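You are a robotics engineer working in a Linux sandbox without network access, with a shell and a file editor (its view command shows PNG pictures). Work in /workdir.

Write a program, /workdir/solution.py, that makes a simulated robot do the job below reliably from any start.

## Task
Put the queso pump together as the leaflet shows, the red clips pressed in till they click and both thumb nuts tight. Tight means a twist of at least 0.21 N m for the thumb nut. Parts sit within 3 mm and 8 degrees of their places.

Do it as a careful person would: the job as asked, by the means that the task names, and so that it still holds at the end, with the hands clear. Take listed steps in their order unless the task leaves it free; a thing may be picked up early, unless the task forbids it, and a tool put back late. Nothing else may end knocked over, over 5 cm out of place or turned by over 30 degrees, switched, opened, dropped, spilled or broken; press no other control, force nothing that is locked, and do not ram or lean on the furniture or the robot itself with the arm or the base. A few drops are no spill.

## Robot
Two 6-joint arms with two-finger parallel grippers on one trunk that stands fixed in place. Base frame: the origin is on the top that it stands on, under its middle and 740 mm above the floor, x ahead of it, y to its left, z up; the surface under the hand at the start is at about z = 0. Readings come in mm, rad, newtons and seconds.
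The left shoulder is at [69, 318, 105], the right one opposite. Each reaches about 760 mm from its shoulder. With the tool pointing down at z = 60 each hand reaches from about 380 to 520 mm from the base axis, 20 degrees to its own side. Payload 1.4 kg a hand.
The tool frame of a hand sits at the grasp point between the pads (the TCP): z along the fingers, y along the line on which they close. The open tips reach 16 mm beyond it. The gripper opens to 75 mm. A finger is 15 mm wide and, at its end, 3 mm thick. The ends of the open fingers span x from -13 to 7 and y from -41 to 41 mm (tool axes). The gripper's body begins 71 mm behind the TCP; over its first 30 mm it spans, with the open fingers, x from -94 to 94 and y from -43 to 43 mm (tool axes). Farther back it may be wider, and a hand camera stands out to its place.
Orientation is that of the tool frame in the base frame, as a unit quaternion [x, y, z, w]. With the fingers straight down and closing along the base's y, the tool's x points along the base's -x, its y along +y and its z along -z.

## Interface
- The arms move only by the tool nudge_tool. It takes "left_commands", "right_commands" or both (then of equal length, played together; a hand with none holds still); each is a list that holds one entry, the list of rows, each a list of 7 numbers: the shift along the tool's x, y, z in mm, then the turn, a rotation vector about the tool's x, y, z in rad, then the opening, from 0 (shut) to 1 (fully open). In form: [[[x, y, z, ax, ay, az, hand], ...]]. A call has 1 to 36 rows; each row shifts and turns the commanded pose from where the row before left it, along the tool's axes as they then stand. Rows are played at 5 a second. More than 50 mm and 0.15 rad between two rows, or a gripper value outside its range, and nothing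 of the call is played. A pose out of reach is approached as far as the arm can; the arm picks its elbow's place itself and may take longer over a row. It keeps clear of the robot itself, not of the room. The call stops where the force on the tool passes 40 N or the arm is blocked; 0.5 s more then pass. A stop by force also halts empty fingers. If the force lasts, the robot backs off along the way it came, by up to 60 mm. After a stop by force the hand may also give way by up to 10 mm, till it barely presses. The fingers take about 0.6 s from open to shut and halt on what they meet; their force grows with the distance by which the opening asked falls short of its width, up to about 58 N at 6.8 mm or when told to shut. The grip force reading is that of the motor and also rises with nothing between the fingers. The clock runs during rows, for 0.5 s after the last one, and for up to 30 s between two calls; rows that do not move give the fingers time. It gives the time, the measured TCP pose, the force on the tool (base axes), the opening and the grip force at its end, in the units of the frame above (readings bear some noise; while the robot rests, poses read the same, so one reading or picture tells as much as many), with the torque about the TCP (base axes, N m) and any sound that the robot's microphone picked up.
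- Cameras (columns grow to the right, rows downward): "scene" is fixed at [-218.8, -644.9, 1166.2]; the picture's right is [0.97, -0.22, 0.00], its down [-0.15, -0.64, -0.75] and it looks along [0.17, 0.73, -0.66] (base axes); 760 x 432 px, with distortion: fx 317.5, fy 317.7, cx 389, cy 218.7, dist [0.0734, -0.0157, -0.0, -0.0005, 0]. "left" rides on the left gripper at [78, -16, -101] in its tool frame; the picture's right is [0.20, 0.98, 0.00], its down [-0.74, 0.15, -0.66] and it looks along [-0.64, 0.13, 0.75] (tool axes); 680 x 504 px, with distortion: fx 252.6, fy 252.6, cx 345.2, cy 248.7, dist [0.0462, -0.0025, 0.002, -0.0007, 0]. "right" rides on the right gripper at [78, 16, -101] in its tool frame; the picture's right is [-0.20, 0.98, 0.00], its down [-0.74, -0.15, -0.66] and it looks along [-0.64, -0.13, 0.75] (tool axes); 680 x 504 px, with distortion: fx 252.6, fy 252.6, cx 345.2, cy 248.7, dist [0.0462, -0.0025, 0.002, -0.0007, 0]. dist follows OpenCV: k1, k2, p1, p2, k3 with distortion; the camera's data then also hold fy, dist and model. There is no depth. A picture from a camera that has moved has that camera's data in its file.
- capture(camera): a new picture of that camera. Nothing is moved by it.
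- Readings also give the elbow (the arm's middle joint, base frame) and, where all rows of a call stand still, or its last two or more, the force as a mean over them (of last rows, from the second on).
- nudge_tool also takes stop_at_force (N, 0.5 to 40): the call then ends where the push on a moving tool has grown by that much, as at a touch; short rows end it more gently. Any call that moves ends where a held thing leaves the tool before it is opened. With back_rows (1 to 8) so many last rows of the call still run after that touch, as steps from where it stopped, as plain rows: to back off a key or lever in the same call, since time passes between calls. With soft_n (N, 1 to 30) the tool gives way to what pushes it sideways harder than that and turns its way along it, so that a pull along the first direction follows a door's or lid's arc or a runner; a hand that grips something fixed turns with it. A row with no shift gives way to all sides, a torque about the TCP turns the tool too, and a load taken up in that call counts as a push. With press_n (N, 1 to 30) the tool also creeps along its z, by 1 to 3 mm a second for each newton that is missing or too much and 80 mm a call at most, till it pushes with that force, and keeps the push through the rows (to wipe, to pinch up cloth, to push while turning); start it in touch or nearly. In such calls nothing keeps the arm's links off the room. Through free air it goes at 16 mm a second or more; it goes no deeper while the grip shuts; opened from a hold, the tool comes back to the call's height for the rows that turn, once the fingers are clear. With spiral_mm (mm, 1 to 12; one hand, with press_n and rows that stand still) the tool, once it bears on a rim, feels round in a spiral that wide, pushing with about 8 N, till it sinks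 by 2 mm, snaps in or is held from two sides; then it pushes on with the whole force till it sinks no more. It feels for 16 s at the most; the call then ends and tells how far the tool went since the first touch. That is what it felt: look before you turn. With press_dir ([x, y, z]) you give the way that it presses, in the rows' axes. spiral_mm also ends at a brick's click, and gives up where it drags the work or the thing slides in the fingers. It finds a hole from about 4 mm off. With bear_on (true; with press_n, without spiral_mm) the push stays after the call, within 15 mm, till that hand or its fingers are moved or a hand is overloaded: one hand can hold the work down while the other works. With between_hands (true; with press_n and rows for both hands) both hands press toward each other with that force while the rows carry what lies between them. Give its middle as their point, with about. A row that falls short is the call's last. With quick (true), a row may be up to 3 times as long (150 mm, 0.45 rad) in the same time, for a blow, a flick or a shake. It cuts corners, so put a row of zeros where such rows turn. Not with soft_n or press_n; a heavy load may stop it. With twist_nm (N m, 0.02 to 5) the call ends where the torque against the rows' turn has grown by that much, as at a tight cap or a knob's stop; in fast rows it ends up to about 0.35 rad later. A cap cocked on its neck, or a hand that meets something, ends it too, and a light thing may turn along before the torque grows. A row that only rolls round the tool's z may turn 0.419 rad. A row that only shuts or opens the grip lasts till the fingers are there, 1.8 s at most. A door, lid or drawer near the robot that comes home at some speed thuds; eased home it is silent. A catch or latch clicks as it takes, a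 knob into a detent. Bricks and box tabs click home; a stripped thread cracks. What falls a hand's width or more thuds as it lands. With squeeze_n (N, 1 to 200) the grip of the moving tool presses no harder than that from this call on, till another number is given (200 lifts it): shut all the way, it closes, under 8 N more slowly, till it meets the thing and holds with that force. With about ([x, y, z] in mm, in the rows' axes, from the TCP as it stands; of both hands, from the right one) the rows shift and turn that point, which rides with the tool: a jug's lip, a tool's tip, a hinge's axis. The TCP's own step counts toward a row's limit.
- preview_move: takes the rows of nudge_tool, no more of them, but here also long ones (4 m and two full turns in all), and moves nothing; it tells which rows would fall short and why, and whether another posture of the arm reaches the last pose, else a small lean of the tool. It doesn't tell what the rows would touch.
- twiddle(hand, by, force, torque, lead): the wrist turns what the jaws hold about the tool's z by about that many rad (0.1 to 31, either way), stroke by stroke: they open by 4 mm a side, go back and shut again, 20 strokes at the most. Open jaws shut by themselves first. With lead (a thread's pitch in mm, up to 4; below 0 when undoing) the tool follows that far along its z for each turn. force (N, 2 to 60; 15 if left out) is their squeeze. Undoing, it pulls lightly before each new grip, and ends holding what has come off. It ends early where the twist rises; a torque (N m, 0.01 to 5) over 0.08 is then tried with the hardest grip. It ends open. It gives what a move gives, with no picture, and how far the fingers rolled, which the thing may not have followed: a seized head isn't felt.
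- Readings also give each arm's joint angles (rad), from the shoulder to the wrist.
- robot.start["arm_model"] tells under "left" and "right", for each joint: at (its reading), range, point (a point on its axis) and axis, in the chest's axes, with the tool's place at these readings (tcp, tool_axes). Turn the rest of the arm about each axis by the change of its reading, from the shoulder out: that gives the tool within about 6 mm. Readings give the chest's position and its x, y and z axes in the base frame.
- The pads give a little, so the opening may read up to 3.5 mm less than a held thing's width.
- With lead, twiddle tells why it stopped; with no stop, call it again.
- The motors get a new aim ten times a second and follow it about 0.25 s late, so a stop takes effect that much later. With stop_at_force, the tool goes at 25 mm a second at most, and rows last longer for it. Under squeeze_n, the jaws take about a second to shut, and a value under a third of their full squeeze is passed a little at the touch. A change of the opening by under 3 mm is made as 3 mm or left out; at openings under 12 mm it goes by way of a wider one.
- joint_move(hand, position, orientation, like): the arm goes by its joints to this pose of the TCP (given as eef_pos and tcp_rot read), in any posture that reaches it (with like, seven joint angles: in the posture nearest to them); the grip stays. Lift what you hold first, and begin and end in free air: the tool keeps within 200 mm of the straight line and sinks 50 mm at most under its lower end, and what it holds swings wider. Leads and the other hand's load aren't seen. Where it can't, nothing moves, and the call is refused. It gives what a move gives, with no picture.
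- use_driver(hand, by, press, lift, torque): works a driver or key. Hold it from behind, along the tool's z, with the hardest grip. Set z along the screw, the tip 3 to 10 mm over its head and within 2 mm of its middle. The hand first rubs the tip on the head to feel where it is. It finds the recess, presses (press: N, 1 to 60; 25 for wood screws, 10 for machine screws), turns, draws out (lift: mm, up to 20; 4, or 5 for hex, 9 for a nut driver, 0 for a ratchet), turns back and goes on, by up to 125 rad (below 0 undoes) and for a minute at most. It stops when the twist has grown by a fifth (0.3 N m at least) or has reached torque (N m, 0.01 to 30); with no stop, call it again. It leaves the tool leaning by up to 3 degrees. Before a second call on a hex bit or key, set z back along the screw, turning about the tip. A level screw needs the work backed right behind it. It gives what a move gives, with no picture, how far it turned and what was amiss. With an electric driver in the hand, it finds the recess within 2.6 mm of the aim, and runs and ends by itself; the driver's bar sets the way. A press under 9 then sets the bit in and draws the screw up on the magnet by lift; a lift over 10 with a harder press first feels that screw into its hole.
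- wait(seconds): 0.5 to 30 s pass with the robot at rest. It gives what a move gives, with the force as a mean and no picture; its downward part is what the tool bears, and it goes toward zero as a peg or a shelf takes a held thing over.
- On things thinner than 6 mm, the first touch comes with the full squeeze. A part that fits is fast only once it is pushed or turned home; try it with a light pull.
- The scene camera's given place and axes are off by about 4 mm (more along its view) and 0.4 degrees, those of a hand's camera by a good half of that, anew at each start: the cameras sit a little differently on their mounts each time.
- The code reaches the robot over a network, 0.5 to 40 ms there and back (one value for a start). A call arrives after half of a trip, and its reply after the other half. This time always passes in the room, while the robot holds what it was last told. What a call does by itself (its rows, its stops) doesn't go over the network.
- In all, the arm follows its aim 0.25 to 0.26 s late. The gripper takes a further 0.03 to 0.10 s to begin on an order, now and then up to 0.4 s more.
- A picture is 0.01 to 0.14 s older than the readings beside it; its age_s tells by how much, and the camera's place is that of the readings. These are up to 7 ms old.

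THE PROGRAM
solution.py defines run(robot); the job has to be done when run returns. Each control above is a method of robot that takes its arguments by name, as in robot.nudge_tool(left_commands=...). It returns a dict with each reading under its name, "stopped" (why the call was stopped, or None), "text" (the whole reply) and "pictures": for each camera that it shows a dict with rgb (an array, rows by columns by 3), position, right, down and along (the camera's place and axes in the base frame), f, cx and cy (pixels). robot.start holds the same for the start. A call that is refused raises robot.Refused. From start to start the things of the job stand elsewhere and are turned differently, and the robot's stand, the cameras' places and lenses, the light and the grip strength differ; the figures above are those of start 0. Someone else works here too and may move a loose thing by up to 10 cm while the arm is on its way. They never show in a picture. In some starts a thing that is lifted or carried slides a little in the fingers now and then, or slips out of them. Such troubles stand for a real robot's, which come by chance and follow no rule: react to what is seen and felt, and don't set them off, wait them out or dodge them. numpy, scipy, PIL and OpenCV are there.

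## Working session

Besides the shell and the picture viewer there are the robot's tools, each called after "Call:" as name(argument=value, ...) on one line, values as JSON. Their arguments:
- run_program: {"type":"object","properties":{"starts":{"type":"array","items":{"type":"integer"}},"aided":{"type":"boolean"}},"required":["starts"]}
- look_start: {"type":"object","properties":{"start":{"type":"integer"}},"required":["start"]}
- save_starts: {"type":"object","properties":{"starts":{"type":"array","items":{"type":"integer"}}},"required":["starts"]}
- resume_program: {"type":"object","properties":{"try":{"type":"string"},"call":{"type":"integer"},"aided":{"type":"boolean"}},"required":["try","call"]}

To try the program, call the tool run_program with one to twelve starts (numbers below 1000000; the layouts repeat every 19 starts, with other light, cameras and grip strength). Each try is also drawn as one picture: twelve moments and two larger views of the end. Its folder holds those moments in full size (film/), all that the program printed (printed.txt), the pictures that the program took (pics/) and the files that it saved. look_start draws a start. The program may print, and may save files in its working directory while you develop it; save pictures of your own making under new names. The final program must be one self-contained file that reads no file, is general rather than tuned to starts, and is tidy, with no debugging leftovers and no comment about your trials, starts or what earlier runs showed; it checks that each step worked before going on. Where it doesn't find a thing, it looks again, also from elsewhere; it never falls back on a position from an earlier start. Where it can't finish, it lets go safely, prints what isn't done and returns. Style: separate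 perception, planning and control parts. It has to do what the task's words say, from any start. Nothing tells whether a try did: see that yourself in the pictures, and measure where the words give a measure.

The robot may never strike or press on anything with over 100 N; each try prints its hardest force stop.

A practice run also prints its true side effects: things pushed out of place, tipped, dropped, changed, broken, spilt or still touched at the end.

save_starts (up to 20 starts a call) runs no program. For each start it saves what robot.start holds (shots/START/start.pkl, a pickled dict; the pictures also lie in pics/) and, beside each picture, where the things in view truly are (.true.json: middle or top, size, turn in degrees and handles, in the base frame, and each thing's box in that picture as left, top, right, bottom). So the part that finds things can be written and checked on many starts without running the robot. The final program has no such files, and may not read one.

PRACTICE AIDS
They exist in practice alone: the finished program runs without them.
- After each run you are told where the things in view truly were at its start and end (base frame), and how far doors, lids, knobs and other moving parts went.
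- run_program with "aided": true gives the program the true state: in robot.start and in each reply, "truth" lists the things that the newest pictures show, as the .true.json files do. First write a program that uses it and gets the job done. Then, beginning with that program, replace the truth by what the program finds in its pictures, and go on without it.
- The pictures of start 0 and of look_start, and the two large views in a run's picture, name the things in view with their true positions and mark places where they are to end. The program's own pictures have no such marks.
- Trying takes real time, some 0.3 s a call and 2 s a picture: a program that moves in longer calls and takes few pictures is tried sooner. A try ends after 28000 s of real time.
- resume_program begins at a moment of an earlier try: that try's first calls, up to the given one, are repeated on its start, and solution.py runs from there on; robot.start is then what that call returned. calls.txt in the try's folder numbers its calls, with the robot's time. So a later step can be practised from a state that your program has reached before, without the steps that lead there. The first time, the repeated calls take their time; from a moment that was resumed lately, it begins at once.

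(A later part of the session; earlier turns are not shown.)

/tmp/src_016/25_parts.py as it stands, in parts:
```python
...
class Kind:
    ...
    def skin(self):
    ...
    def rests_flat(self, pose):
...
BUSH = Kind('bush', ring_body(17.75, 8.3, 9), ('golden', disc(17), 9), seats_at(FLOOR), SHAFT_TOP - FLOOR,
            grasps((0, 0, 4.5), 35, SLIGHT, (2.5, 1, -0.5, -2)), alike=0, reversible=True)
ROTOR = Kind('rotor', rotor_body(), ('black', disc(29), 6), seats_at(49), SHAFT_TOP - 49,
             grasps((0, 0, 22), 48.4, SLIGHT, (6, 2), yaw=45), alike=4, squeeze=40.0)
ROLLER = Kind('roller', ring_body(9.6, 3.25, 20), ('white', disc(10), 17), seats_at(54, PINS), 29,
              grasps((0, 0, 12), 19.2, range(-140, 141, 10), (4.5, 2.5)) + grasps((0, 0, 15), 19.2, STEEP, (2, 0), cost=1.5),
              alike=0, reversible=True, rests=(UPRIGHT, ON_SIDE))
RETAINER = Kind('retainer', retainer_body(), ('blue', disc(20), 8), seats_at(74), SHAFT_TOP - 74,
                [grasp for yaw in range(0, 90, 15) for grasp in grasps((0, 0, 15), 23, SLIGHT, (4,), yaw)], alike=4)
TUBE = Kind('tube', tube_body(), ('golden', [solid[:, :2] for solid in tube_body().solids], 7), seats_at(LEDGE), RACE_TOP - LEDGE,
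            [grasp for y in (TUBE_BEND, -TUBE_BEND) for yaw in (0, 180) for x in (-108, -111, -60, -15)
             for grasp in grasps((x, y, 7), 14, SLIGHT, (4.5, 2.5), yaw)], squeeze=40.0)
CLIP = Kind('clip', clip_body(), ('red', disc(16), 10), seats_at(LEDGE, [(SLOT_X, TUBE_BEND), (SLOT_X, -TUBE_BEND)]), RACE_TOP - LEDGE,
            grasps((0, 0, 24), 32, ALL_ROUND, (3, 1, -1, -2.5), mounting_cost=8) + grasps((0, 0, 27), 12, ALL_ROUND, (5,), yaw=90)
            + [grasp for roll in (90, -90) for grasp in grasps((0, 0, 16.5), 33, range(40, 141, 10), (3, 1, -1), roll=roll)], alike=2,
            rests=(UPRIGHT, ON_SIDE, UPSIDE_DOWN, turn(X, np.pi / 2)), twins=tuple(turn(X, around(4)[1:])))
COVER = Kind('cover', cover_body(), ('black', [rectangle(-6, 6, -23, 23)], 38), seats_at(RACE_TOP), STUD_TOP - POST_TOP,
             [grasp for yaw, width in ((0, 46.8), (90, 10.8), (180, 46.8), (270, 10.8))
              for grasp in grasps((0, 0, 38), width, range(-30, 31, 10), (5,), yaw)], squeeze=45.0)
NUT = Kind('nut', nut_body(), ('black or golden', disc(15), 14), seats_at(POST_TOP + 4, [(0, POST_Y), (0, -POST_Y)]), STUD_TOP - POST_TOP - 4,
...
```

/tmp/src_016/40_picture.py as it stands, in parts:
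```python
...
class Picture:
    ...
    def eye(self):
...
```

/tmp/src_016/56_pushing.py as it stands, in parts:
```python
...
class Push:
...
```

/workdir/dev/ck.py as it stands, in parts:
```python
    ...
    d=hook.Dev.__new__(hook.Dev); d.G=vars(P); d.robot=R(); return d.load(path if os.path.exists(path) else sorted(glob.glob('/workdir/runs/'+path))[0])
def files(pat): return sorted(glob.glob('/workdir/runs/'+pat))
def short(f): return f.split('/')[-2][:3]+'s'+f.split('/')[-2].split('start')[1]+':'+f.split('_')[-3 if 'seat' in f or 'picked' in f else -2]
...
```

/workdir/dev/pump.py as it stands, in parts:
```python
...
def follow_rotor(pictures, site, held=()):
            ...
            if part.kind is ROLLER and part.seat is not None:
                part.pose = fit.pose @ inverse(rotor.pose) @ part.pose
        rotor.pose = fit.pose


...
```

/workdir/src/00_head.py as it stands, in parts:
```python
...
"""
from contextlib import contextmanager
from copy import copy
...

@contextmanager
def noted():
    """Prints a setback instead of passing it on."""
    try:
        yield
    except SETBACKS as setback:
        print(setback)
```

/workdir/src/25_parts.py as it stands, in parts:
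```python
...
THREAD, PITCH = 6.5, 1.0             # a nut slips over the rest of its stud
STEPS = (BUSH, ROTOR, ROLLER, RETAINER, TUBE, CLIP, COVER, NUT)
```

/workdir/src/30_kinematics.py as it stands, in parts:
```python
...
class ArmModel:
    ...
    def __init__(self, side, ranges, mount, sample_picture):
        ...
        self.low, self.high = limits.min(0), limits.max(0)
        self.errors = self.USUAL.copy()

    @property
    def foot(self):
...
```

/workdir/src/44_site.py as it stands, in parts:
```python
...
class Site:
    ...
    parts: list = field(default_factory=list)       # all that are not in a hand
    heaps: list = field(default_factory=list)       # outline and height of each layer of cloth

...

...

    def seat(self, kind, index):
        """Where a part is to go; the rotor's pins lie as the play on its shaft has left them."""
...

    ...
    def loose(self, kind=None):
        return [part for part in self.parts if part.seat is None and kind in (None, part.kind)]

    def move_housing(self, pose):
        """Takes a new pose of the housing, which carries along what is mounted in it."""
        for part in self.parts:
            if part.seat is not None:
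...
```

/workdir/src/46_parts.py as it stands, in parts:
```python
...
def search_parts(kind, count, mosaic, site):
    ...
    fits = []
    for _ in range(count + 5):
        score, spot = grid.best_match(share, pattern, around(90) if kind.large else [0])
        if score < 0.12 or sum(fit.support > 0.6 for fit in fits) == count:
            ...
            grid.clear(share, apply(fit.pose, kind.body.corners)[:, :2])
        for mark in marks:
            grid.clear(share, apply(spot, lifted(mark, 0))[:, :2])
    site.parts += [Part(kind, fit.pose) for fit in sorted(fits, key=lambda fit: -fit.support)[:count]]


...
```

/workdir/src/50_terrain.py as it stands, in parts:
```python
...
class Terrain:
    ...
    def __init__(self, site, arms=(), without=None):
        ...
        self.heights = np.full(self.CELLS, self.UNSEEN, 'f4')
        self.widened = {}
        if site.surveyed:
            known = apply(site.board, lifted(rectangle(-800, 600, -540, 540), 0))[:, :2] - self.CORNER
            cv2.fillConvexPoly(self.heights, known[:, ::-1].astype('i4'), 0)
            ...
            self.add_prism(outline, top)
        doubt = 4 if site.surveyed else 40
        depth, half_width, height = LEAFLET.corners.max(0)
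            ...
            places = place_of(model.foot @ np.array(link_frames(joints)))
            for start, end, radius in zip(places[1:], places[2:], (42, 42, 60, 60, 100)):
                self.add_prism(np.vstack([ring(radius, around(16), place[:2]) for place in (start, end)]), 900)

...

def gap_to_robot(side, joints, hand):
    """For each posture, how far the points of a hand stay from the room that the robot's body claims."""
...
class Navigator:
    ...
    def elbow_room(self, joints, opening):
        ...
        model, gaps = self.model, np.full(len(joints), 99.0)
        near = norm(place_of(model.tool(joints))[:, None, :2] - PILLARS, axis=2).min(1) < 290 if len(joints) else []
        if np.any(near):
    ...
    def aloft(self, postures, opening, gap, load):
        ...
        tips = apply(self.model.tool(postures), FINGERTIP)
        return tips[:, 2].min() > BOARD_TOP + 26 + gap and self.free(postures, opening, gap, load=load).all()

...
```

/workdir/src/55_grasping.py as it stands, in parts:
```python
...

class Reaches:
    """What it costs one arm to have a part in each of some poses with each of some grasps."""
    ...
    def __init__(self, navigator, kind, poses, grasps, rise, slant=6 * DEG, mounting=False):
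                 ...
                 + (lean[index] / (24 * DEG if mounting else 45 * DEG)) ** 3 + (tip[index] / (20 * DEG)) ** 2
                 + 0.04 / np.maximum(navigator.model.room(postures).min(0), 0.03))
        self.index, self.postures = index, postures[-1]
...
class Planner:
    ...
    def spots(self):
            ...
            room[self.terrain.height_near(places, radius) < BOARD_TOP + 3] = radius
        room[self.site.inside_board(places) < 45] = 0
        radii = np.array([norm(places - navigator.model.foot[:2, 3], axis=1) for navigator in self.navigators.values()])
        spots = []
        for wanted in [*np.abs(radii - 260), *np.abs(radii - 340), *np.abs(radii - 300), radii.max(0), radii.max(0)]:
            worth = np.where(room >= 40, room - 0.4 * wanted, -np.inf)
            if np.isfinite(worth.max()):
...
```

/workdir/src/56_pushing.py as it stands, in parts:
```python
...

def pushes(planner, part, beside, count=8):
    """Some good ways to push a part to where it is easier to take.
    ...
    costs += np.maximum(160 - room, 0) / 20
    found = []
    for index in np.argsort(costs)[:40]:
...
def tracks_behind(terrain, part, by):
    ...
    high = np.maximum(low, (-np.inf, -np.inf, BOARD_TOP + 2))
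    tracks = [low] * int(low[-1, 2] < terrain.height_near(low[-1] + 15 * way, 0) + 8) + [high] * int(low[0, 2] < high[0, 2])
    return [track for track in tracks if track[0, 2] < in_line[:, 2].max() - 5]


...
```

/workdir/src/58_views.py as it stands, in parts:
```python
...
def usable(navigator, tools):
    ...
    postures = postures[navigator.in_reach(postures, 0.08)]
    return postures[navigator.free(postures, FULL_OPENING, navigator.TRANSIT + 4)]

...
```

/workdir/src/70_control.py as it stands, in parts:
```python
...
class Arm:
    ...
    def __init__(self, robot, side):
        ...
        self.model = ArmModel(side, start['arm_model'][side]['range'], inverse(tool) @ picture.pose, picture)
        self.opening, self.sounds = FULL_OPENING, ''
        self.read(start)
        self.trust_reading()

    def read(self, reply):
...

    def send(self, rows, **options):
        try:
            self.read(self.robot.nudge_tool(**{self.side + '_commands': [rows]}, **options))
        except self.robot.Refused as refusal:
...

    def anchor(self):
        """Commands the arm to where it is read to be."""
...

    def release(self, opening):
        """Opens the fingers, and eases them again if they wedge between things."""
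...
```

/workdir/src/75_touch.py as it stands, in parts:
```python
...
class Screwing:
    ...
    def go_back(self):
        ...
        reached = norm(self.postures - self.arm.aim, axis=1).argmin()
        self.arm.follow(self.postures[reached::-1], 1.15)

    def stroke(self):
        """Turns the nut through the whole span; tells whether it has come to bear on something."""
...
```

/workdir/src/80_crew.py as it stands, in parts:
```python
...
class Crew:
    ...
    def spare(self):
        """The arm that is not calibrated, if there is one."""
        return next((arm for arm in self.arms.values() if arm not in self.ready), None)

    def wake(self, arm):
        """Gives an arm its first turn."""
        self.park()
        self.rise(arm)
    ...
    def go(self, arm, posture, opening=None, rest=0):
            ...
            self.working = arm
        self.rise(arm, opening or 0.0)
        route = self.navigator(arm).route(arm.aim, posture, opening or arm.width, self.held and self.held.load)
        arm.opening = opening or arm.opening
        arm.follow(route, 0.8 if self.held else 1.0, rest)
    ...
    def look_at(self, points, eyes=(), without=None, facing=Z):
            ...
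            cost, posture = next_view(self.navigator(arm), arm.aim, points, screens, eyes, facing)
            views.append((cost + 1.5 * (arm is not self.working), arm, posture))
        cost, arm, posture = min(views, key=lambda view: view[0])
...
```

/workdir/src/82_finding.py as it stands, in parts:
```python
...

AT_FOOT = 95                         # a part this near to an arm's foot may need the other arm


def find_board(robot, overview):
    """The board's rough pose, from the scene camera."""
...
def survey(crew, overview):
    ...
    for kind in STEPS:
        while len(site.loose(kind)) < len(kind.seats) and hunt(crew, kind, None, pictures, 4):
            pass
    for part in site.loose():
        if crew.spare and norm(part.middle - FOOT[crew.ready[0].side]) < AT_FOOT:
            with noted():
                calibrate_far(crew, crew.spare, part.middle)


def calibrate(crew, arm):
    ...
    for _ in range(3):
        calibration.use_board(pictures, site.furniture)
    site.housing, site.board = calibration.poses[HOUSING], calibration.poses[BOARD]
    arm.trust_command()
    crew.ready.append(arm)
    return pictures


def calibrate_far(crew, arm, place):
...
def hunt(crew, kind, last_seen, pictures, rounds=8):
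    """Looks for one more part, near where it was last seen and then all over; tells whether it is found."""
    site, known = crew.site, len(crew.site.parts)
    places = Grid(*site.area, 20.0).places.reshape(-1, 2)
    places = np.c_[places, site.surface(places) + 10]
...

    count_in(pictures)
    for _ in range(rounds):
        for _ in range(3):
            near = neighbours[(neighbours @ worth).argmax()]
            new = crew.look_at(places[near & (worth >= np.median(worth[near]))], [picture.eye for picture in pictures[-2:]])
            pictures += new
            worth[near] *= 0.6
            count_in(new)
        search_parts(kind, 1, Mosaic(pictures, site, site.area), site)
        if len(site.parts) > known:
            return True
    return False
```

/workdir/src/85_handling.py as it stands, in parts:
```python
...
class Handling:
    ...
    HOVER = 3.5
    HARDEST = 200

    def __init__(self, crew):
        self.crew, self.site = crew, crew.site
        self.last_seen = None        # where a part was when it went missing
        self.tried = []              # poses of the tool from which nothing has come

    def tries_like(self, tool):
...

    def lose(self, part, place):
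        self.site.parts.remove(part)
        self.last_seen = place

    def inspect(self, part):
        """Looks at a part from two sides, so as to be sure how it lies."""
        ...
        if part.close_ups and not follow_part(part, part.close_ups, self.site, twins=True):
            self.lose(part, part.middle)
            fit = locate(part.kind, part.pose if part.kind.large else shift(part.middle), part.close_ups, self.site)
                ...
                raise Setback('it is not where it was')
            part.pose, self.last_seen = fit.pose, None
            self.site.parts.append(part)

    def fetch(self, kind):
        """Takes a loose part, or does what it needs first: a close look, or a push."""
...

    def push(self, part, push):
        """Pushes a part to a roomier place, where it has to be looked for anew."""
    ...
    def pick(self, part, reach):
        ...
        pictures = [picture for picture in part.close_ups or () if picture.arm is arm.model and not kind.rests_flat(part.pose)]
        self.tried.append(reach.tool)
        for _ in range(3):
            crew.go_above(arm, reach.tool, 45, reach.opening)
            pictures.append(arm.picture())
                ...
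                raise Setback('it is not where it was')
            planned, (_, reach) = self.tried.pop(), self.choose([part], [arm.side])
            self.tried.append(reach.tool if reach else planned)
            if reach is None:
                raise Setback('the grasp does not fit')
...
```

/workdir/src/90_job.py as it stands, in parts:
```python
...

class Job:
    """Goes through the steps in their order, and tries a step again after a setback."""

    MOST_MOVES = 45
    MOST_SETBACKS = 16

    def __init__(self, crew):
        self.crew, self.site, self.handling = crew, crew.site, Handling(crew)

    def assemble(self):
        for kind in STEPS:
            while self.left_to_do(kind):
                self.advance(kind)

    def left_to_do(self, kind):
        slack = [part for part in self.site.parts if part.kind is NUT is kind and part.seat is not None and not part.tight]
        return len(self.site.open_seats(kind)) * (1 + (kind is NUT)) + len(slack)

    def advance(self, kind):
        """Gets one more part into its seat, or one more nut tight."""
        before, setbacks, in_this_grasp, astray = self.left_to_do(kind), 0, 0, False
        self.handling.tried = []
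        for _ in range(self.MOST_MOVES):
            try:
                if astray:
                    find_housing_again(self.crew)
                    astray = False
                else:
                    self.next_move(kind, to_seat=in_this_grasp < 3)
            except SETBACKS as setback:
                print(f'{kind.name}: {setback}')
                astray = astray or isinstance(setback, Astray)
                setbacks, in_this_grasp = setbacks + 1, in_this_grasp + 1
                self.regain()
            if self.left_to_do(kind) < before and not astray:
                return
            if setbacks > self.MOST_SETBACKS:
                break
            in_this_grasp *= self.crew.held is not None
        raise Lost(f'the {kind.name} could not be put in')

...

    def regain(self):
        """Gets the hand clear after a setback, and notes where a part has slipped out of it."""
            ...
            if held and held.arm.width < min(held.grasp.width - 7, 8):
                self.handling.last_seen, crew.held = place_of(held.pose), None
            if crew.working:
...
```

```bash
cd /workdir; cp -r src /workdir/src_bak_024; python3 - <<'EOF'
import re
def sub(f,a,b,n=1):
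    p='src/'+f; s=open(p).read(); assert s.count(a)>=1,(f,a); assert n!=1 or s.count(a)==1,(f,a,s.count(a)); open(p,'w').write(s.replace(a,b))
# A: command drift
sub('70_control.py',"""        self.opening, self.sounds = FULL_OPENING, ''
""","""        self.opening, self.sounds = FULL_OPENING, ''
        self.calls = 0               # since the command was last given outright
        self.calibrations = 0        # that have been tried
""")
sub('70_control.py',"""    def send(self, rows, **options):
        try:""","""    def send(self, rows, **options):
        self.calls += 1
        try:""")
s=open('src/70_control.py').read()
i=s.index("    def anchor(self):"); j=s.index("    def release(self")
s=s[:i]+'''    def command_outright(self, command):
        tool = shift(FOOT[self.side]) @ link_frames(command)[6]
        with suppress(self.robot.Refused):
            self.read(self.robot.joint_move(
                hand=self.side, position=place_of(tool).tolist(),
                orientation=Rotation.from_matrix(tool[:3, :3]).as_quat().tolist(),
                like=[float(angle) for angle in self.reply[self.side + '_joint angles']]))
        self.calls = 0

    def anchor(self):
        """Commands the arm to where it is read to be."""
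        here = self.motors
        self.command_outright(here)
        self.trust_reading()
        self.command = here

    def refresh(self):
        """Gives the same command anew now and then, as rows only add to it and let it drift."""
        if self.calls > 12:
            self.command_outright(self.command)

    def grip(self, opening, squeeze=None):
        """Opens the fingers to a width or, with a squeeze in N, shuts them on what lies between."""
        self.opening = float(np.clip(opening, 0, FULL_OPENING))
        for _ in range(2):
            if not self.send(self.rows_to([self.command] * 2), **({'squeeze_n': squeeze} if squeeze else {})):
                break
            self.anchor()

'''+s[j:]
open('src/70_control.py','w').write(s)
sub('00_head.py',"from contextlib import contextmanager","from contextlib import contextmanager, suppress")
sub('80_crew.py',"""        self.rise(arm, opening or 0.0)
        route""","""        self.rise(arm, opening or 0.0)
        arm.refresh()
        route""")
sub('80_crew.py','''        """The arm that is not calibrated, if there is one."""
        return next((arm for arm in self.arms.values() if arm not in self.ready), None)

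    def wake(self, arm):
        """Gives an arm its first turn."""
''','''        """The arm that is not calibrated, if there is one and it may yet be."""
        return next((arm for arm in self.arms.values() if arm not in self.ready and arm.calibrations < 3), None)

    def wake(self, arm):
        """Gives an arm a turn in which to be calibrated."""
        arm.calibrations += 1
''')
sub('80_crew.py',"views.append((cost + 1.5 * (arm is not self.working), arm, posture))","views.append((cost + arm.model.handicap + 1.5 * (arm is not self.working), arm, posture))")
sub('75_touch.py',"""        self.arm.follow(self.postures[reached::-1], 1.15)
""","""        self.arm.follow(self.postures[reached::-1], 1.15)
        self.arm.refresh()
""")
# B
sub('30_kinematics.py',"""        self.errors = self.USUAL.copy()
""","""        self.errors = self.USUAL.copy()
        self.handicap = 0.0          # a cost on the arm's work, if its errors are less well known
""")
sub('55_grasping.py',"""                 + 0.04 / np.maximum(navigator.model.room(postures).min(0), 0.03))""","""                 + 0.04 / np.maximum(navigator.model.room(postures).min(0), 0.03) + navigator.model.handicap)""")
sub('55_grasping.py',"""        room[self.site.inside_board(places) < 45] = 0
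""","""        room[self.site.inside_board(places) < 45] = 0
        if self.kind in AFTER_TUBE:
            tube = apply(self.site.seat(TUBE, 0), TUBE.skin[::9])
            room[norm(places[:, None] - tube[:, :2], axis=2).min(1) < 55] = 0
""")
sub('25_parts.py',"STEPS = (BUSH, ROTOR, ROLLER, RETAINER, TUBE, CLIP, COVER, NUT)","STEPS = (BUSH, ROTOR, ROLLER, RETAINER, TUBE, CLIP, COVER, NUT)\nAFTER_TUBE = STEPS[STEPS.index(TUBE) + 1:]")
sub('44_site.py',"""    heaps: list =""","""    missing: dict = field(default_factory=dict)     # by kind, where a part was when it went missing
    heaps: list =""")
sub('44_site.py',"""    def seat(self, kind, index):""",'''    @contextmanager
    def as_at_step(self, kind):
        """For a while, all parts that go in before those of a kind count as put in."""
        before, earlier = self.parts, STEPS[:STEPS.index(kind)]
        self.parts = [part for part in before if part.kind not in earlier]
        self.parts += [Part(other, self.housing @ seat, index) for other in earlier for index, seat in enumerate(other.seats)]
        try:
            yield
        finally:
            self.parts = before

    def lose(self, part, place):
        self.parts.remove(part)
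        self.missing[part.kind] = place

    def seat(self, kind, index):''')
sub('44_site.py',"""        return [part for part in self.parts if part.seat is None and kind in (None, part.kind)]
""","""        return [part for part in self.parts if part.seat is None and kind in (None, part.kind)]

    def slack_nuts(self):
        return [part for part in self.parts if part.kind is NUT and part.seat is not None and not part.tight]
""")
# handling
sub('85_handling.py',"""        self.last_seen = None        # where a part was when it went missing
        self.tried = []              # poses of the tool from which nothing has come
""","""        self.begin_anew()

    def begin_anew(self):
        self.tried = []              # poses of the tool from which nothing has come
        self.failed_picks = 0        # of the part as it now lies
""")
sub('85_handling.py',"""    def lose(self, part, place):
        self.site.parts.remove(part)
        self.last_seen = place

""",'''    def cornered(self, kind):
        """The loose parts of a kind that lie by the robot's body, and will be awkward to take at their step."""
        near = [part for part in self.site.loose(kind) if norm(part.middle[:2] - PILLARS, axis=1).min() < 150]
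        with self.site.as_at_step(kind):
            return [part for part in near if is_awkward(self.choose([part])[1])]

''')
sub('85_handling.py',"self.lose(","self.site.lose(",0)
sub('85_handling.py',"""            part.pose, self.last_seen = fit.pose, None
            self.site.parts.append(part)""","""            part.pose = fit.pose
            self.site.parts.append(part)
            del self.site.missing[part.kind]""")
s=open('src/85_handling.py').read()
i=s.index("    def fetch(self, kind):"); j=s.index("    def push(self, part")
s=s[:i]+'''    def fetch(self, parts):
        """Takes one of some loose parts, or does what it needs first: a close look, a push, the other arm."""
        part, reach = self.choose(parts)
        awkward = is_awkward(reach) or self.failed_picks > 2
        doubtful = awkward or self.failed_picks or part.kind.twins or not part.kind.rests_flat(part.pose)
        if doubtful and part.close_ups is None:
            return self.inspect(part)
        push = awkward and self.choose_push(part)
        if self.crew.spare and not reach and not (push and push.cost < self.DEAR_PUSH):
            calibrate_far(self.crew, self.crew.spare, part.middle)
        elif push:
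            self.push(part, push)
        elif reach:
            self.pick(part, reach)
        else:
            part.close_ups = None
            raise Setback('no grasp reaches it, and it cannot be pushed')

    def choose_push(self, part):
        crew, kind = self.crew, part.kind
        with self.site.as_at_step(kind):
            afterwards = crew.planner(kind, part).navigators
        options = pushes(crew.planner(kind, part), part, crew.planner(kind).navigators, afterwards)
        return min(options, key=lambda push: push.cost + 1.5 * self.tries_like(push.tools[0]), default=None)

'''+s[j:]
s=s.replace("""        self.site.lose(part, part.middle + push.shift)
""","""        self.site.lose(part, part.middle + push.shift)
        self.failed_picks = 0
""")
s=s.replace("""        self.tried.append(reach.tool)
        for _ in range(3):""","""        self.tried.append(reach.tool)
        self.failed_picks += 1
        for _ in range(3):""")
s=s.replace("""        self.tried.pop()
        crew.held = Held""","""        self.tried.pop()
        self.failed_picks = 0
        crew.held = Held""")
s=s.replace("    HARDEST = 200\n","    HARDEST = 200\n    DEAR_PUSH = 8.0\n")
open('src/85_handling.py','w').write(s)
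sub('55_grasping.py',"class Reaches:",'''def is_awkward(reach):
    """Whether there is no reach, or one that leaves the fingers next to no room."""
    return not reach or reach.opening - reach.grasp.width < 6


class Reaches:''')
# pushes
s=open('src/56_pushing.py').read()
i=s.index("def pushes("); j=s.index("    found = []")
s=s[:i]+'''def pushes(planner, part, beside, afterwards, count=8):
    """Some good ways to push a part to where it is easier to take.

    The planner's terrain lacks the part; the navigators in beside have it in theirs, and those in
    afterwards have the terrain in which it is to be taken.
    """
    shifts = clear_shifts(planner, part)
    if not len(shifts):
        return []
    yaws = np.array([0, -30, 30, 45] if part.kind.alike else [0]) * DEG
    ends = np.array([moved(part.pose, np.r_[yaw * Z, by], part.middle) for by in shifts for yaw in yaws])
    ends = planner.site.settled(part.kind, ends)
    costs = np.min([Reaches(navigator, part.kind, ends, part.kind.grasps, 25, 40 * DEG).by_pose(0)
                    for navigator in afterwards.values()], axis=0).reshape(-1, len(yaws))
    room = to_pillars(part.middle + shifts)
    useful = np.isfinite(costs).any(1) | (room > to_pillars(part.middle) + 15)
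    costs = np.minimum(costs, 6).mean(1) + norm(shifts, axis=1) / 150 + np.maximum(160 - room, 0) / 20
    costs, shifts = costs[useful], shifts[useful]
'''+s[j:]
s=s.replace("""    tracks = [low] * int(low[-1, 2] < terrain.height_near(low[-1] + 15 * way, 0) + 8) + [high] * int(low[0, 2] < high[0, 2])
    return [track for track in tracks if track[0, 2] < in_line[:, 2].max() - 5]
""","""    in_line_above = in_line[in_line[:, 2] > low[0, 2]]
    comes_down_on_it = low[-1, 2] < low[0, 2] - 2 and (in_line_above @ way).min(initial=np.inf) > (in_line @ way).min() + 4
    ends_low = low[-1, 2] < terrain.height_near(low[-1] + 15 * way, 0) + 8
    tracks = [low] * int(ends_low and not comes_down_on_it) + [high] * int(low[0, 2] < high[0, 2])
    return [track for track in tracks if track[0, 2] < in_line[:, 2].max() - 5]
""")
open('src/56_pushing.py','w').write(s)
sub('85_handling.py',"norm(part.middle[:2] - PILLARS, axis=1).min() < 150","to_pillars(part.middle) < 150")
sub('50_terrain.py',"near = norm(place_of(model.tool(joints))[:, None, :2] - PILLARS, axis=2).min(1) < 290 if len(joints) else []","near = to_pillars(place_of(model.tool(joints))) < 290 if len(joints) else []")
sub('50_terrain.py',"def gap_to_robot(",'''def to_pillars(points):
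    """How far points lie from the nearest of the robot's mast and feet, as seen from above."""
    return norm(points[..., None, :2] - PILLARS, axis=-1).min(-1)


def gap_to_robot(''')
# E and leaflet doubt
sub('50_terrain.py',"(42, 42, 60, 60, 100)","(55, 55, 75, 75, 115)")
sub('50_terrain.py',"doubt = 4 if site.surveyed else 40","doubt = 10 if site.surveyed else 40")
# finding
sub('82_finding.py',"""AT_FOOT = 95                         # a part this near to an arm's foot may need the other arm


""","")
sub('82_finding.py',"""    for part in site.loose():
        if crew.spare and norm(part.middle - FOOT[crew.ready[0].side]) < AT_FOOT:
            with noted():
                calibrate_far(crew, crew.spare, part.middle)
""","")
sub('82_finding.py',"""        calibration.use_board(pictures, site.furniture)
    arm.trust_command()
    crew.ready.append(arm)


def find""","""        calibration.use_board(pictures, site.furniture)
    arm.model.handicap = 2.0
    arm.trust_command()
    crew.ready.append(arm)


def find""")
# job
s=open('src/90_job.py').read()
i=s.index("class Job:"); j=s.index("    def regain(self)")
s=s[:i]+'''class Job:
    """Goes through the steps in their order, and tries a step again after a setback."""

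    def __init__(self, crew):
        self.crew, self.site, self.handling = crew, crew.site, Handling(crew)

    def assemble(self):
        for kind in STEPS:
            if kind is TUBE:
                for later in AFTER_TUBE:
                    self.make_room(later)
            while self.left_to_do(kind):
                self.advance(kind)

    def left_to_do(self, kind):
        open_seats = len(self.site.open_seats(kind))
        return 2 * open_seats + len(self.site.slack_nuts()) if kind is NUT else open_seats

    def advance(self, kind):
        """Gets one more part into its seat, or one more nut tight."""
        before = self.left_to_do(kind)
        if not self.persist(kind, self.site.loose, lambda: self.left_to_do(kind) < before, moves=48, mounting=True):
            raise Lost(f'the {kind.name} could not be put in')

    def make_room(self, kind):
        """Gets parts out of the corners by the robot's body, while the tube does not yet bar the way."""
        def done():
            return not (self.crew.held or kind in self.site.missing or self.handling.cornered(kind))

        self.persist(kind, self.handling.cornered, done, moves=21, mounting=False)

    def persist(self, kind, wanted, done, moves, mounting):
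        """Works on the wanted parts of a kind till it is done or too much has gone wrong; tells which."""
        setbacks, in_this_grasp, astray = 0, 0, False
        self.handling.begin_anew()
        for _ in range(moves):
            try:
                if astray:
                    find_housing_again(self.crew)
                    astray = False
                elif done():
                    return True
                else:
                    self.next_move(kind, wanted, to_seat=mounting and in_this_grasp < 3)
            except SETBACKS as setback:
                print(f'{kind.name}: {setback}')
                astray = astray or isinstance(setback, Astray)
                setbacks, in_this_grasp = setbacks + 1, in_this_grasp + 1
                self.regain()
            if setbacks > moves / 3:
                break
            in_this_grasp *= self.crew.held is not None
        return done()

    def next_move(self, kind, wanted, to_seat):
        site, held = self.site, self.crew.held
        if site.slack_nuts():
            self.handling.screw_down(site.slack_nuts()[0])
        elif held:
            self.handling.deliver(to_seat and held.kind is kind)
        elif kind not in site.missing and (parts := wanted(kind)):
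            self.handling.fetch(parts)
        elif not hunt(self.crew, kind, []) and not site.loose(kind):
            raise Setback('it is nowhere in view')

'''+s[j:]
s=s.replace("self.handling.last_seen, crew.held = place_of(held.pose), None","self.site.missing[held.kind], crew.held = place_of(held.pose), None")
open('src/90_job.py','w').write(s)
EOF
grep -n "last_seen" src/*; grep -n "PILLARS\|^BOARD_TOP\|^MAST" src/* | head
```

```text
src/82_finding.py:114:def hunt(crew, kind, last_seen, pictures, rounds=8):
src/82_finding.py:121:    if last_seen is not None:
src/82_finding.py:122:        worth *= 0.05 + np.exp(-0.5 * (norm(places[:, :2] - last_seen[:2], axis=1) / 80) ** 2)
src/20_shapes.py:124:BOARD_TOP = 12.0
src/30_kinematics.py:14:MAST = 54.0                          # the radius of the trunk, which stands at the origin
src/30_kinematics.py:15:PILLARS = np.array([FOOT['left'][:2], FOOT['right'][:2], (0, 0)])
src/46_parts.py:67:    taken += [ring(62, around(12), pillar) for pillar in PILLARS]
src/50_terrain.py:86:    return norm(points[..., None, :2] - PILLARS, axis=-1).min(-1)
```

```bash
cd /workdir; python3 - <<'EOF'
s=open('src/82_finding.py').read()
s=s.replace("def hunt(crew, kind, last_seen, pictures, rounds=8):","def hunt(crew, kind, pictures, rounds=8):")
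s=s.replace("""    site, known = crew.site, len(crew.site.parts)
""","""    site, known, last_seen = crew.site, len(crew.site.parts), crew.site.missing.get(kind)
""")
s=s.replace("hunt(crew, kind, None, pictures, 4)","hunt(crew, kind, pictures, 4)")
open('src/82_finding.py','w').write(s)
s=open('dev/ck.py').read()
s=s.replace("def files(pat)","""def fix(o):
    site=o.site if hasattr(o,'site') else o
    site.__dict__.setdefault('missing',{})
    if hasattr(o,'crew'):
        for a in o.crew.arms.values(): a.__dict__.setdefault('calls',0); a.__dict__.setdefault('calibrations',int(a in o.crew.ready)); a.model.__dict__.setdefault('handicap',0.0)
        o.handling.__dict__.setdefault('failed_picks',0)
    return o
P.ArmModel.handicap=0.0
def files(pat)""")
open('dev/ck.py','w').write(s)
EOF
python3 build.py; ls runs/029_start209/; cat > dev/t_x.py <<'EOF'
from ck import *
for f in files('029_start209/ck_*miss*'):
    kind,pics,site,parts=load(f); site.parts=parts; fix(site)
    print(f,len(pics),[p.eye.round() for p in pics])
    m=Mosaic(pics,site,site.area)
    for doubt in (0.15,0.5,1.0):
        colour,marks,height=kind.mark
        share=m.share(colour,BOARD_TOP+height,doubt)
        cv2.imwrite(f'/workdir/v_{doubt}.png',(share*255).astype('u1'))
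    ims=[cv2.imread(f'/workdir/v_{d}.png') for d in (0.15,0.5,1.0)]
    cv2.imwrite('/workdir/v.png',np.vstack([flip(i) for i in ims]))
    print(site.area, m.grid.places[0,0],m.grid.places[-1,-1])
    break
EOF
cd dev; OMP_NUM_THREADS=1 python3 t_x.py; sed -n 201,240p ../src/40_picture.py
```

```text
calls.txt
ck_0501_miss_cover.pkl
ck_0508_miss_cover.pkl
film
film.png
log.txt
ov
pics
printed.txt
solution.py
/workdir/runs/029_start209/ck_0501_miss_cover.pkl 6 [array([338., 188., 146.]), array([252., 167., 129.]), array([393., 260., 211.]), array([408., 111., 173.]), array([498., 312., 158.]), array([314., 265., 172.])]
(array([ 43.81, -98.26]), array([603.81, 801.74])) [ 43.81 -98.26] [601.81 799.74]
class Grid:
    """Cells on a level plane, onto which pictures are laid out as seen from above."""

    def __init__(self, low, high, cell):
        self.low, self.cell = np.asarray(low, float), cell
        self.places = np.stack(np.meshgrid(*(np.arange(a, b, cell) for a, b in zip(low, high)), indexing='ij'), -1)

    def lay_out(self, picture, height, screens=(), steep=0.4):
        """The colours that a picture shows for the cells at a height, and where it sees them steeply enough."""
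        points = np.dstack([self.places, np.broadcast_to(height, self.places.shape[:2])])
        shown = picture.shows(points.reshape(-1, 3), screens).reshape(points.shape[:2])
        toward = picture.eye - points
        return picture.sample(picture.pixels(points)), shown & (toward[..., 2] > steep * norm(toward, axis=2))

    def stamp(self, outlines, radius):
        """A square pattern of cells around the origin, 1 within the convex outlines."""
        half = int(radius / self.cell)
        pattern = np.zeros((2 * half + 1, 2 * half + 1), 'f4')
        for outline in outlines:
            cells = np.round((outline[:, ::-1] / self.cell + half) * 16).astype('i4')
            cv2.fillConvexPoly(pattern, cv2.convexHull(cells), 1, shift=4)
        return pattern

    def clear(self, values, corners):
        """Sets the values of the cells within a convex outline to zero."""
        cells = np.round((corners - self.low)[:, ::-1] / self.cell).astype('i4')
        cv2.fillConvexPoly(values, cv2.convexHull(cells), 0)

    def best_match(self, values, pattern, yaws):
        """The score and the level pose with which a pattern matches the cells' values best."""
        best = (-np.inf, None)
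        for yaw in yaws:
            spin = cv2.getRotationMatrix2D((len(pattern) // 2,) * 2, yaw / DEG, 1)
            scores = cv2.filter2D(values, -1, cv2.warpAffine(pattern, spin, pattern.shape), borderType=cv2.BORDER_CONSTANT)
            if scores.max() > best[0]:
                cell = np.unravel_index(scores.argmax(), scores.shape)
                best = (scores.max(), shift((*self.places[cell], 0)) @ turn(Z, yaw))
        return best
```

View /workdir/v.png

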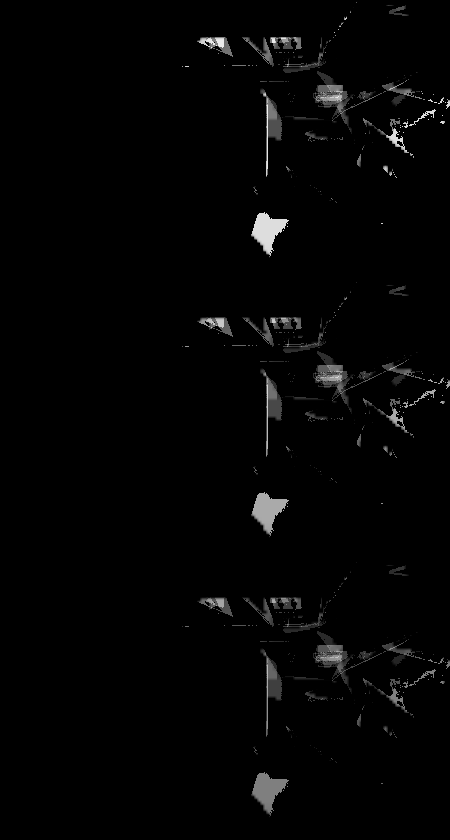

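```bash
cd /workdir/dev; cat > t_x.py <<'EOF'
from ck import *
ol=P.locate
def loc(kind,spot,pics,site):
    t=time.time(); r=ol(kind,spot,pics,site); print('   cand',place_of(spot).round(),f'{yaw_of(spot)/DEG:.0f}',r and (round(r.support,2),apply(r.pose,kind.body.middle).round(),round(tilt_of(r.pose)/DEG)),f'{time.time()-t:.1f}s'); return r
P.locate=loc
for f in files('029_start209/ck_*miss*'):
  for doubt,area in ((0.15,None),(0.6,None),(0.6,(np.array([200,60]),np.array([520,380])))):
    kind,pics,site,parts=load(f); site.parts=parts; fix(site)
    print(f[-25:],len(pics),doubt,area)
    P.Mosaic.share.__defaults__=(doubt,)
    search_parts(kind,1,Mosaic(pics,site,area or site.area),site)
EOF
OMP_NUM_THREADS=1 python3 t_x.py; grep -n "cover" ../runs/024_start209/log.txt | tail -12 | cut -c1-200
```

```text
09/ck_0501_miss_cover.pkl 6 0.15 None
   cand [154. 282.   0.] 68 None 0.4s
   cand [158. 250.   0.] 176 None 0.0s
   cand [134. 264.   0.] -148 None 0.3s
   cand [318.   4.   0.] 132 None 0.3s
   cand [128. 252.   0.] -132 None 0.0s
   cand [140. 278.   0.] -148 None 0.4s
09/ck_0501_miss_cover.pkl 6 0.6 None
   cand [154. 282.   0.] 68 None 0.3s
   cand [158. 250.   0.] 176 None 0.0s
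   cand [134. 262.   0.] -148 None 0.4s
   cand [140. 276.   0.] -144 None 0.4s
   cand [378. 260.   0.] -88 None 0.9s
   cand [318.   4.   0.] 132 None 0.2s
09/ck_0501_miss_cover.pkl 6 0.6 (array([200,  60]), array([520, 380]))
   cand [378. 260.   0.] -88 None 1.0s
   cand [406. 140.   0.] 0 None 1.1s
   cand [424. 138.   0.] 0 None 0.8s
   cand [290.  76.   0.] -116 None 0.3s
   cand [354. 246.   0.] 92 None 1.0s
   cand [330. 262.   0.] -92 None 0.9s
09/ck_0508_miss_cover.pkl 9 0.15 None
   cand [154. 282.   0.] 68 None 0.3s
   cand [158. 250.   0.] 176 None 0.0s
   cand [134. 264.   0.] -148 None 0.3s
   cand [398. 552.   0.] 0 None 0.3s
   cand [128. 252.   0.] -132 None 0.0s
   cand [140. 278.   0.] -148 None 0.3s
09/ck_0508_miss_cover.pkl 9 0.6 None
   cand [154. 282.   0.] 68 None 0.3s
   cand [158. 250.   0.] 176 None 0.0s
   cand [134. 262.   0.] -148 None 0.4s
   cand [396. 552.   0.] 0 None 0.3s
   cand [376. 260.   0.] -88 None 1.1s
   cand [140. 276.   0.] -144 None 0.4s
09/ck_0508_miss_cover.pkl 9 0.6 (array([200,  60]), array([520, 380]))
   cand [376. 260.   0.] -88 None 1.2s
   cand [406. 140.   0.] 0 None 1.0s
   cand [424. 138.   0.] 0 None 0.8s
   cand [292.  74.   0.] -116 None 0.3s
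   cand [342.  66.   0.] 88 None 0.5s
   cand [392. 128.   0.] 0 None 1.1s
5:[58 150s] housing [343.  351.3  12.1] 0.0 parts [('tube', [427.0, 574.0, 20.0]), ('cover', [418.0, 136.0, 34.0]), ('retainer', [263.0, 682.0, 21.0]), ('rotor', [319.0, 502.0, 28.0]), ('bush', [166.0
292:[478 938s] choose cover left cost 0.8 seat 0 w 47/61 at [415. 136.  60.] lean 11
293:[480 941s]  follow_part cover True 0.61/1532 0.61/1520 [419.9 137.2  35.4] tilt 0 ov116
294:[480 941s] choose cover left cost 0.5 seat 0 w 47/61 at [417. 137.  61.] lean 10
300:[487 949s] !! cover: it has slipped in the fingers
301:[540 1076s] hunt cover [425. 191. 100.] False False
302:[540 1076s] !! the cover is nowhere in view
303:[541 1087s] !! not done: cover, nut
```

```bash
cd /workdir/dev; cat > t_x.py <<'EOF'
from ck import *
kind,pics,site,parts=load(files('029_start209/ck_0508*')[0]); site.parts=parts; fix(site)
ims=[]
for p in pics:
    im=gam(np.ascontiguousarray(p.rgb[:,:,::-1]),.7); u=p.pixels(np.array([406,140,50.]))
    cv2.circle(im,tuple(int(x) for x in u),5,(0,255,0),1); ims.append(cv2.resize(flip(im),None,fx=.7,fy=.7))
cv2.imwrite('/workdir/v.png',np.vstack([np.hstack(ims[i:i+3]) for i in (0,3,6)]))
EOF
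OMP_NUM_THREADS=1 python3 t_x.py; cat ../runs/029_start209/printed.txt | tail -5
```

```text
sim 991s real 60s cpu 18s calls 508; [487] cover: it has slipped in the fingers |     ~~~~~~~~~~~~~~^^^^^^^^^^^^^^^^^^^^^^^^^^^^^^^^^   File "solution.py", line 2893, in next_move     raise Lost(f'the {kind.name} is nowhere in view') <run_path>.Lost: the cover is nowhere in view 
```

View /workdir/v.png

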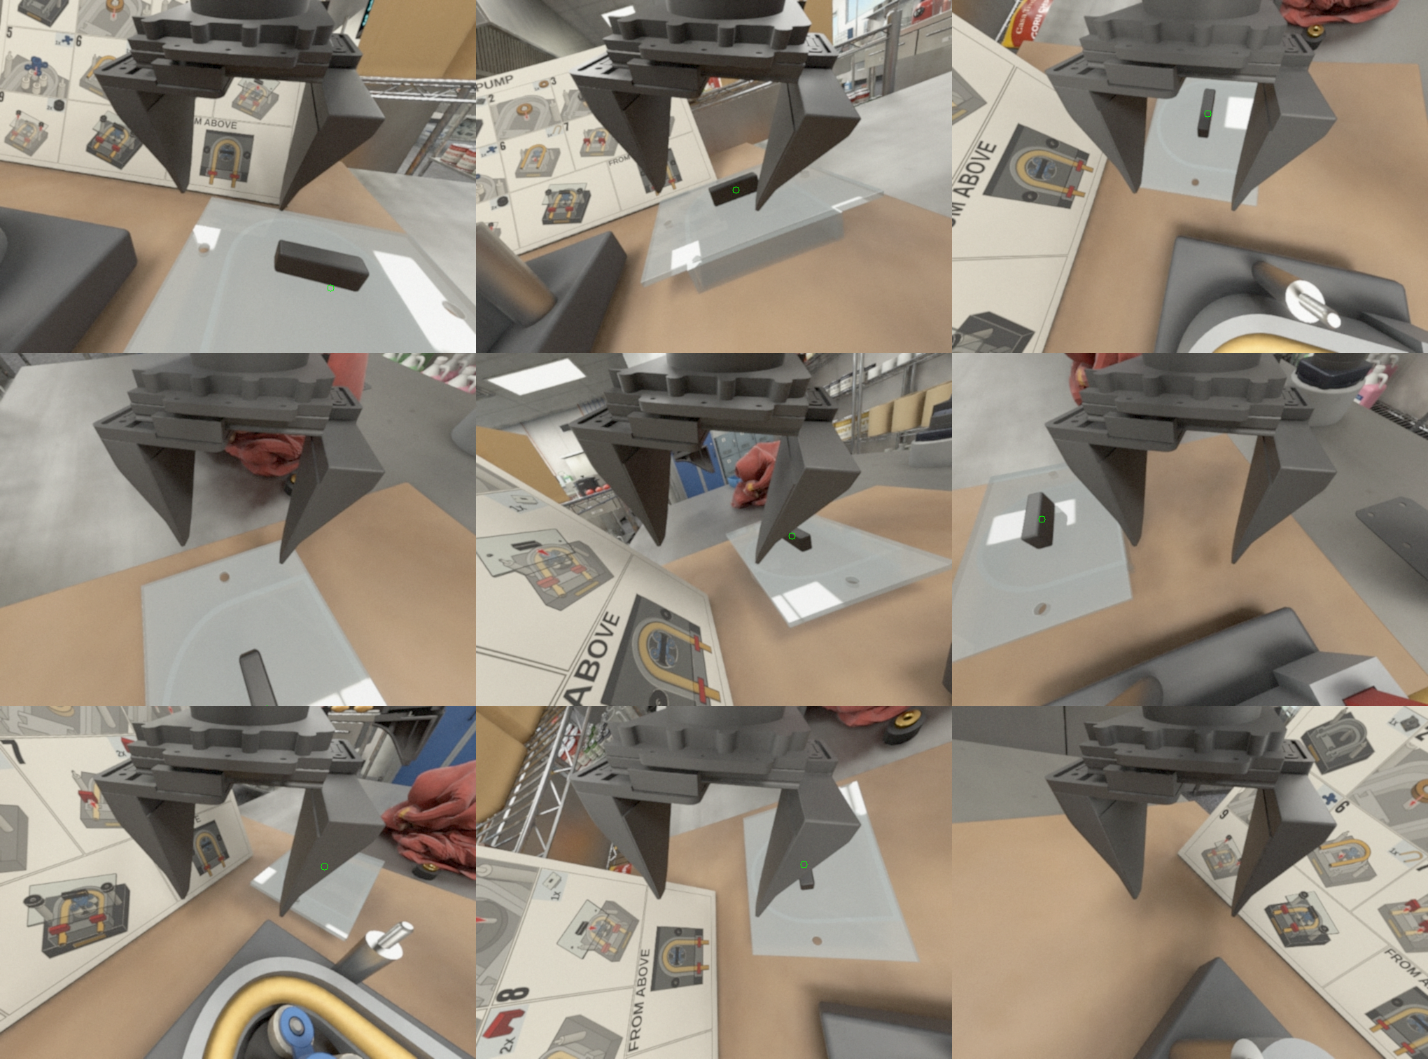

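```bash
cd /workdir; python3 - <<'EOF'
def sub(f,a,b,n=1):
    p='src/'+f; s=open(p).read(); assert s.count(a)>=1,(f,a); assert n!=1 or s.count(a)==1,(f,a,s.count(a)); open(p,'w').write(s.replace(a,b))
s=open('src/82_finding.py').read()
i=s.index("    count_in(pictures)\n")
s=s[:i]+'''    count_in(pictures)
    for _ in range(rounds):
        focus = places[(neighbours @ worth).argmax(), :2]
        for _ in range(3):
            near = neighbours[(neighbours @ worth).argmax()]
            eyes = [picture.eye for picture in pictures[-2:]]
            new = crew.look_at(places[near & (worth >= np.median(worth[near]))], eyes)
            pictures += new
            worth[near] *= 0.6
            count_in(new)
        for area, shown in (((focus - 190, focus + 190), pictures[-6:]), (site.area, pictures)):
            search_parts(kind, 1, Mosaic(shown, site, area), site)
            if len(site.parts) > known:
                site.missing.pop(kind, None)
                return True
    site.missing.pop(kind, None)
    return False
'''
open('src/82_finding.py','w').write(s)
sub('90_job.py',"""        elif not hunt(self.crew, kind, []) and not site.loose(kind):
            raise Setback('it is nowhere in view')
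""","""        elif not any(hunt(self.crew, kind, []) or site.loose(kind) for _ in range(2)):
            raise Lost(f'the {kind.name} is nowhere in view')
""")
sub('50_terrain.py',"""        self.widened = {}
""","""        self.widened = {}
        self.strays = BOARD_TOP + (46 if COVER in site.missing else 26)      # how high a part may lie unseen
""")
sub('50_terrain.py',"tips[:, 2].min() > BOARD_TOP + 26 + gap","tips[:, 2].min() > self.terrain.strays + gap")
sub('58_views.py',"""    return postures[navigator.free(postures, FULL_OPENING, navigator.TRANSIT + 4)]""","""    postures = postures[apply(navigator.model.tool(postures), FINGERTIP)[:, 2] > navigator.terrain.strays + 8]
    return postures[navigator.free(postures, FULL_OPENING, navigator.TRANSIT + 4)]""")
sub('46_parts.py',"""    for _ in range(count + 5):
        score, spot""","""    for _ in range(count + 7):
        score, spot""")
sub('46_parts.py',"""        for mark in marks:
            grid.clear(share, apply(spot, lifted(mark, 0))[:, :2])
""","""        for mark in marks + disc(20):
            grid.clear(share, apply(spot, lifted(mark, 0))[:, :2])
""") if 0 else None
EOF
python3 build.py; cd dev; cat > t_x.py <<'EOF'
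from ck import *
ol=P.locate
def loc(kind,spot,pics,site):
    t=time.time(); r=ol(kind,spot,pics,site); print('   cand',place_of(spot).round(),f'{yaw_of(spot)/DEG:.0f}',r and (round(r.support,2),apply(r.pose,kind.body.middle).round(),round(tilt_of(r.pose)/DEG)),f'{time.time()-t:.1f}s'); return r
P.locate=loc
ob=P.best_fit
def bf(*a):
    r=ob(*a); print('      best',round(r.support,2),place_of(r.pose).round()); return r
P.best_fit=bf
for f in files('029_start209/ck_0508*miss*'):
  for sl in (slice(3,9),slice(1,9),slice(2,9)):
    kind,pics,site,parts=load(f); site.parts=parts; fix(site); pics=pics[sl]
    print(f[-25:],sl)
    c=np.array([425,191]); search_parts(kind,1,Mosaic(pics,site,(c-190,c+190)),site)
EOF
OMP_NUM_THREADS=1 python3 t_x.py
```

```text
09/ck_0508_miss_cover.pkl slice(3, 9, None)
      best 0.59 [407. 139.  14.]
      best 0.59 [407. 139.  14.]
      best 0.7 [406. 142.  13.]
   cand [407. 139.   0.] 0 None 1.0s
      best 0.0 [369.  11.   0.]
      best 0.0 [369.  11.   0.]
      best 0.0 [369.  11.   0.]
   cand [369.  11.   0.] 68 None 0.3s
      best 0.0 [323.  21.   0.]
      best 0.0 [323.  21.   0.]
      best 0.0 [323.  21.   0.]
   cand [323.  21.   0.] 52 None 0.4s
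      best 0.0 [285.  13.   0.]
      best 0.34 [280.  10.  25.]
      best 0.42 [284.   5.  27.]
   cand [285.  13.   0.] -48 None 0.2s
      best 0.0 [435. 141.   0.]
      best 0.0 [435. 141.   0.]
      best 0.0 [435. 141.   0.]
   cand [435. 141.   0.] -56 None 0.3s
      best 0.0 [367. 265.   0.]
      best 0.0 [367. 265.   0.]
      best 0.0 [367. 265.   0.]
   cand [367. 265.   0.] -96 None 1.1s
      best 0.0 [427.  17.   0.]
      best 0.0 [427.  17.   0.]
      best 0.0 [427.  17.   0.]
   cand [427.  17.   0.] 164 None 0.4s
      best 0.0 [385.  17.   0.]
      best 0.0 [385.  17.   0.]
      best 0.0 [385.  17.   0.]
   cand [385.  17.   0.] -116 None 0.3s
09/ck_0508_miss_cover.pkl slice(1, 9, None)
      best 0.61 [406. 142.  13.]
   cand [407. 139.   0.] 0 (np.float64(0.62), array([406., 142.,  36.]), 0) 0.3s
09/ck_0508_miss_cover.pkl slice(2, 9, None)
      best 0.59 [407. 139.  14.]
      best 0.59 [407. 139.  14.]
      best 0.7 [406. 142.  13.]
   cand [407. 139.   0.] 0 None 0.9s
      best 0.0 [369.  11.   0.]
      best 0.0 [369.  11.   0.]
      best 0.0 [369.  11.   0.]
   cand [369.  11.   0.] 68 None 0.3s
      best 0.0 [323.  21.   0.]
      best 0.0 [323.  21.   0.]
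      best 0.0 [323.  21.   0.]
   cand [323.  21.   0.] 52 None 0.5s
      best 0.0 [285.  13.   0.]
      best 0.31 [284.   6.  22.]
      best 0.4 [286.  -0.  24.]
   cand [285.  13.   0.] -44 None 0.2s
      best 0.0 [427.  17.   0.]
      best 0.0 [427.  17.   0.]
      best 0.0 [427.  17.   0.]
   cand [427.  17.   0.] 164 None 0.5s
      best 0.0 [385.  17.   0.]
      best 0.0 [385.  17.   0.]
      best 0.0 [385.  17.   0.]
   cand [385.  17.   0.] -116 None 0.3s
      best 0.0 [369. 265.   0.]
      best 0.0 [369. 265.   0.]
      best 0.0 [369. 265.   0.]
   cand [369. 265.   0.] 88 None 0.4s
      best 0.0 [435. 141.   0.]
      best 0.0 [435. 141.   0.]
      best 0.0 [435. 141.   0.]
   cand [435. 141.   0.] 128 None 0.3s
```

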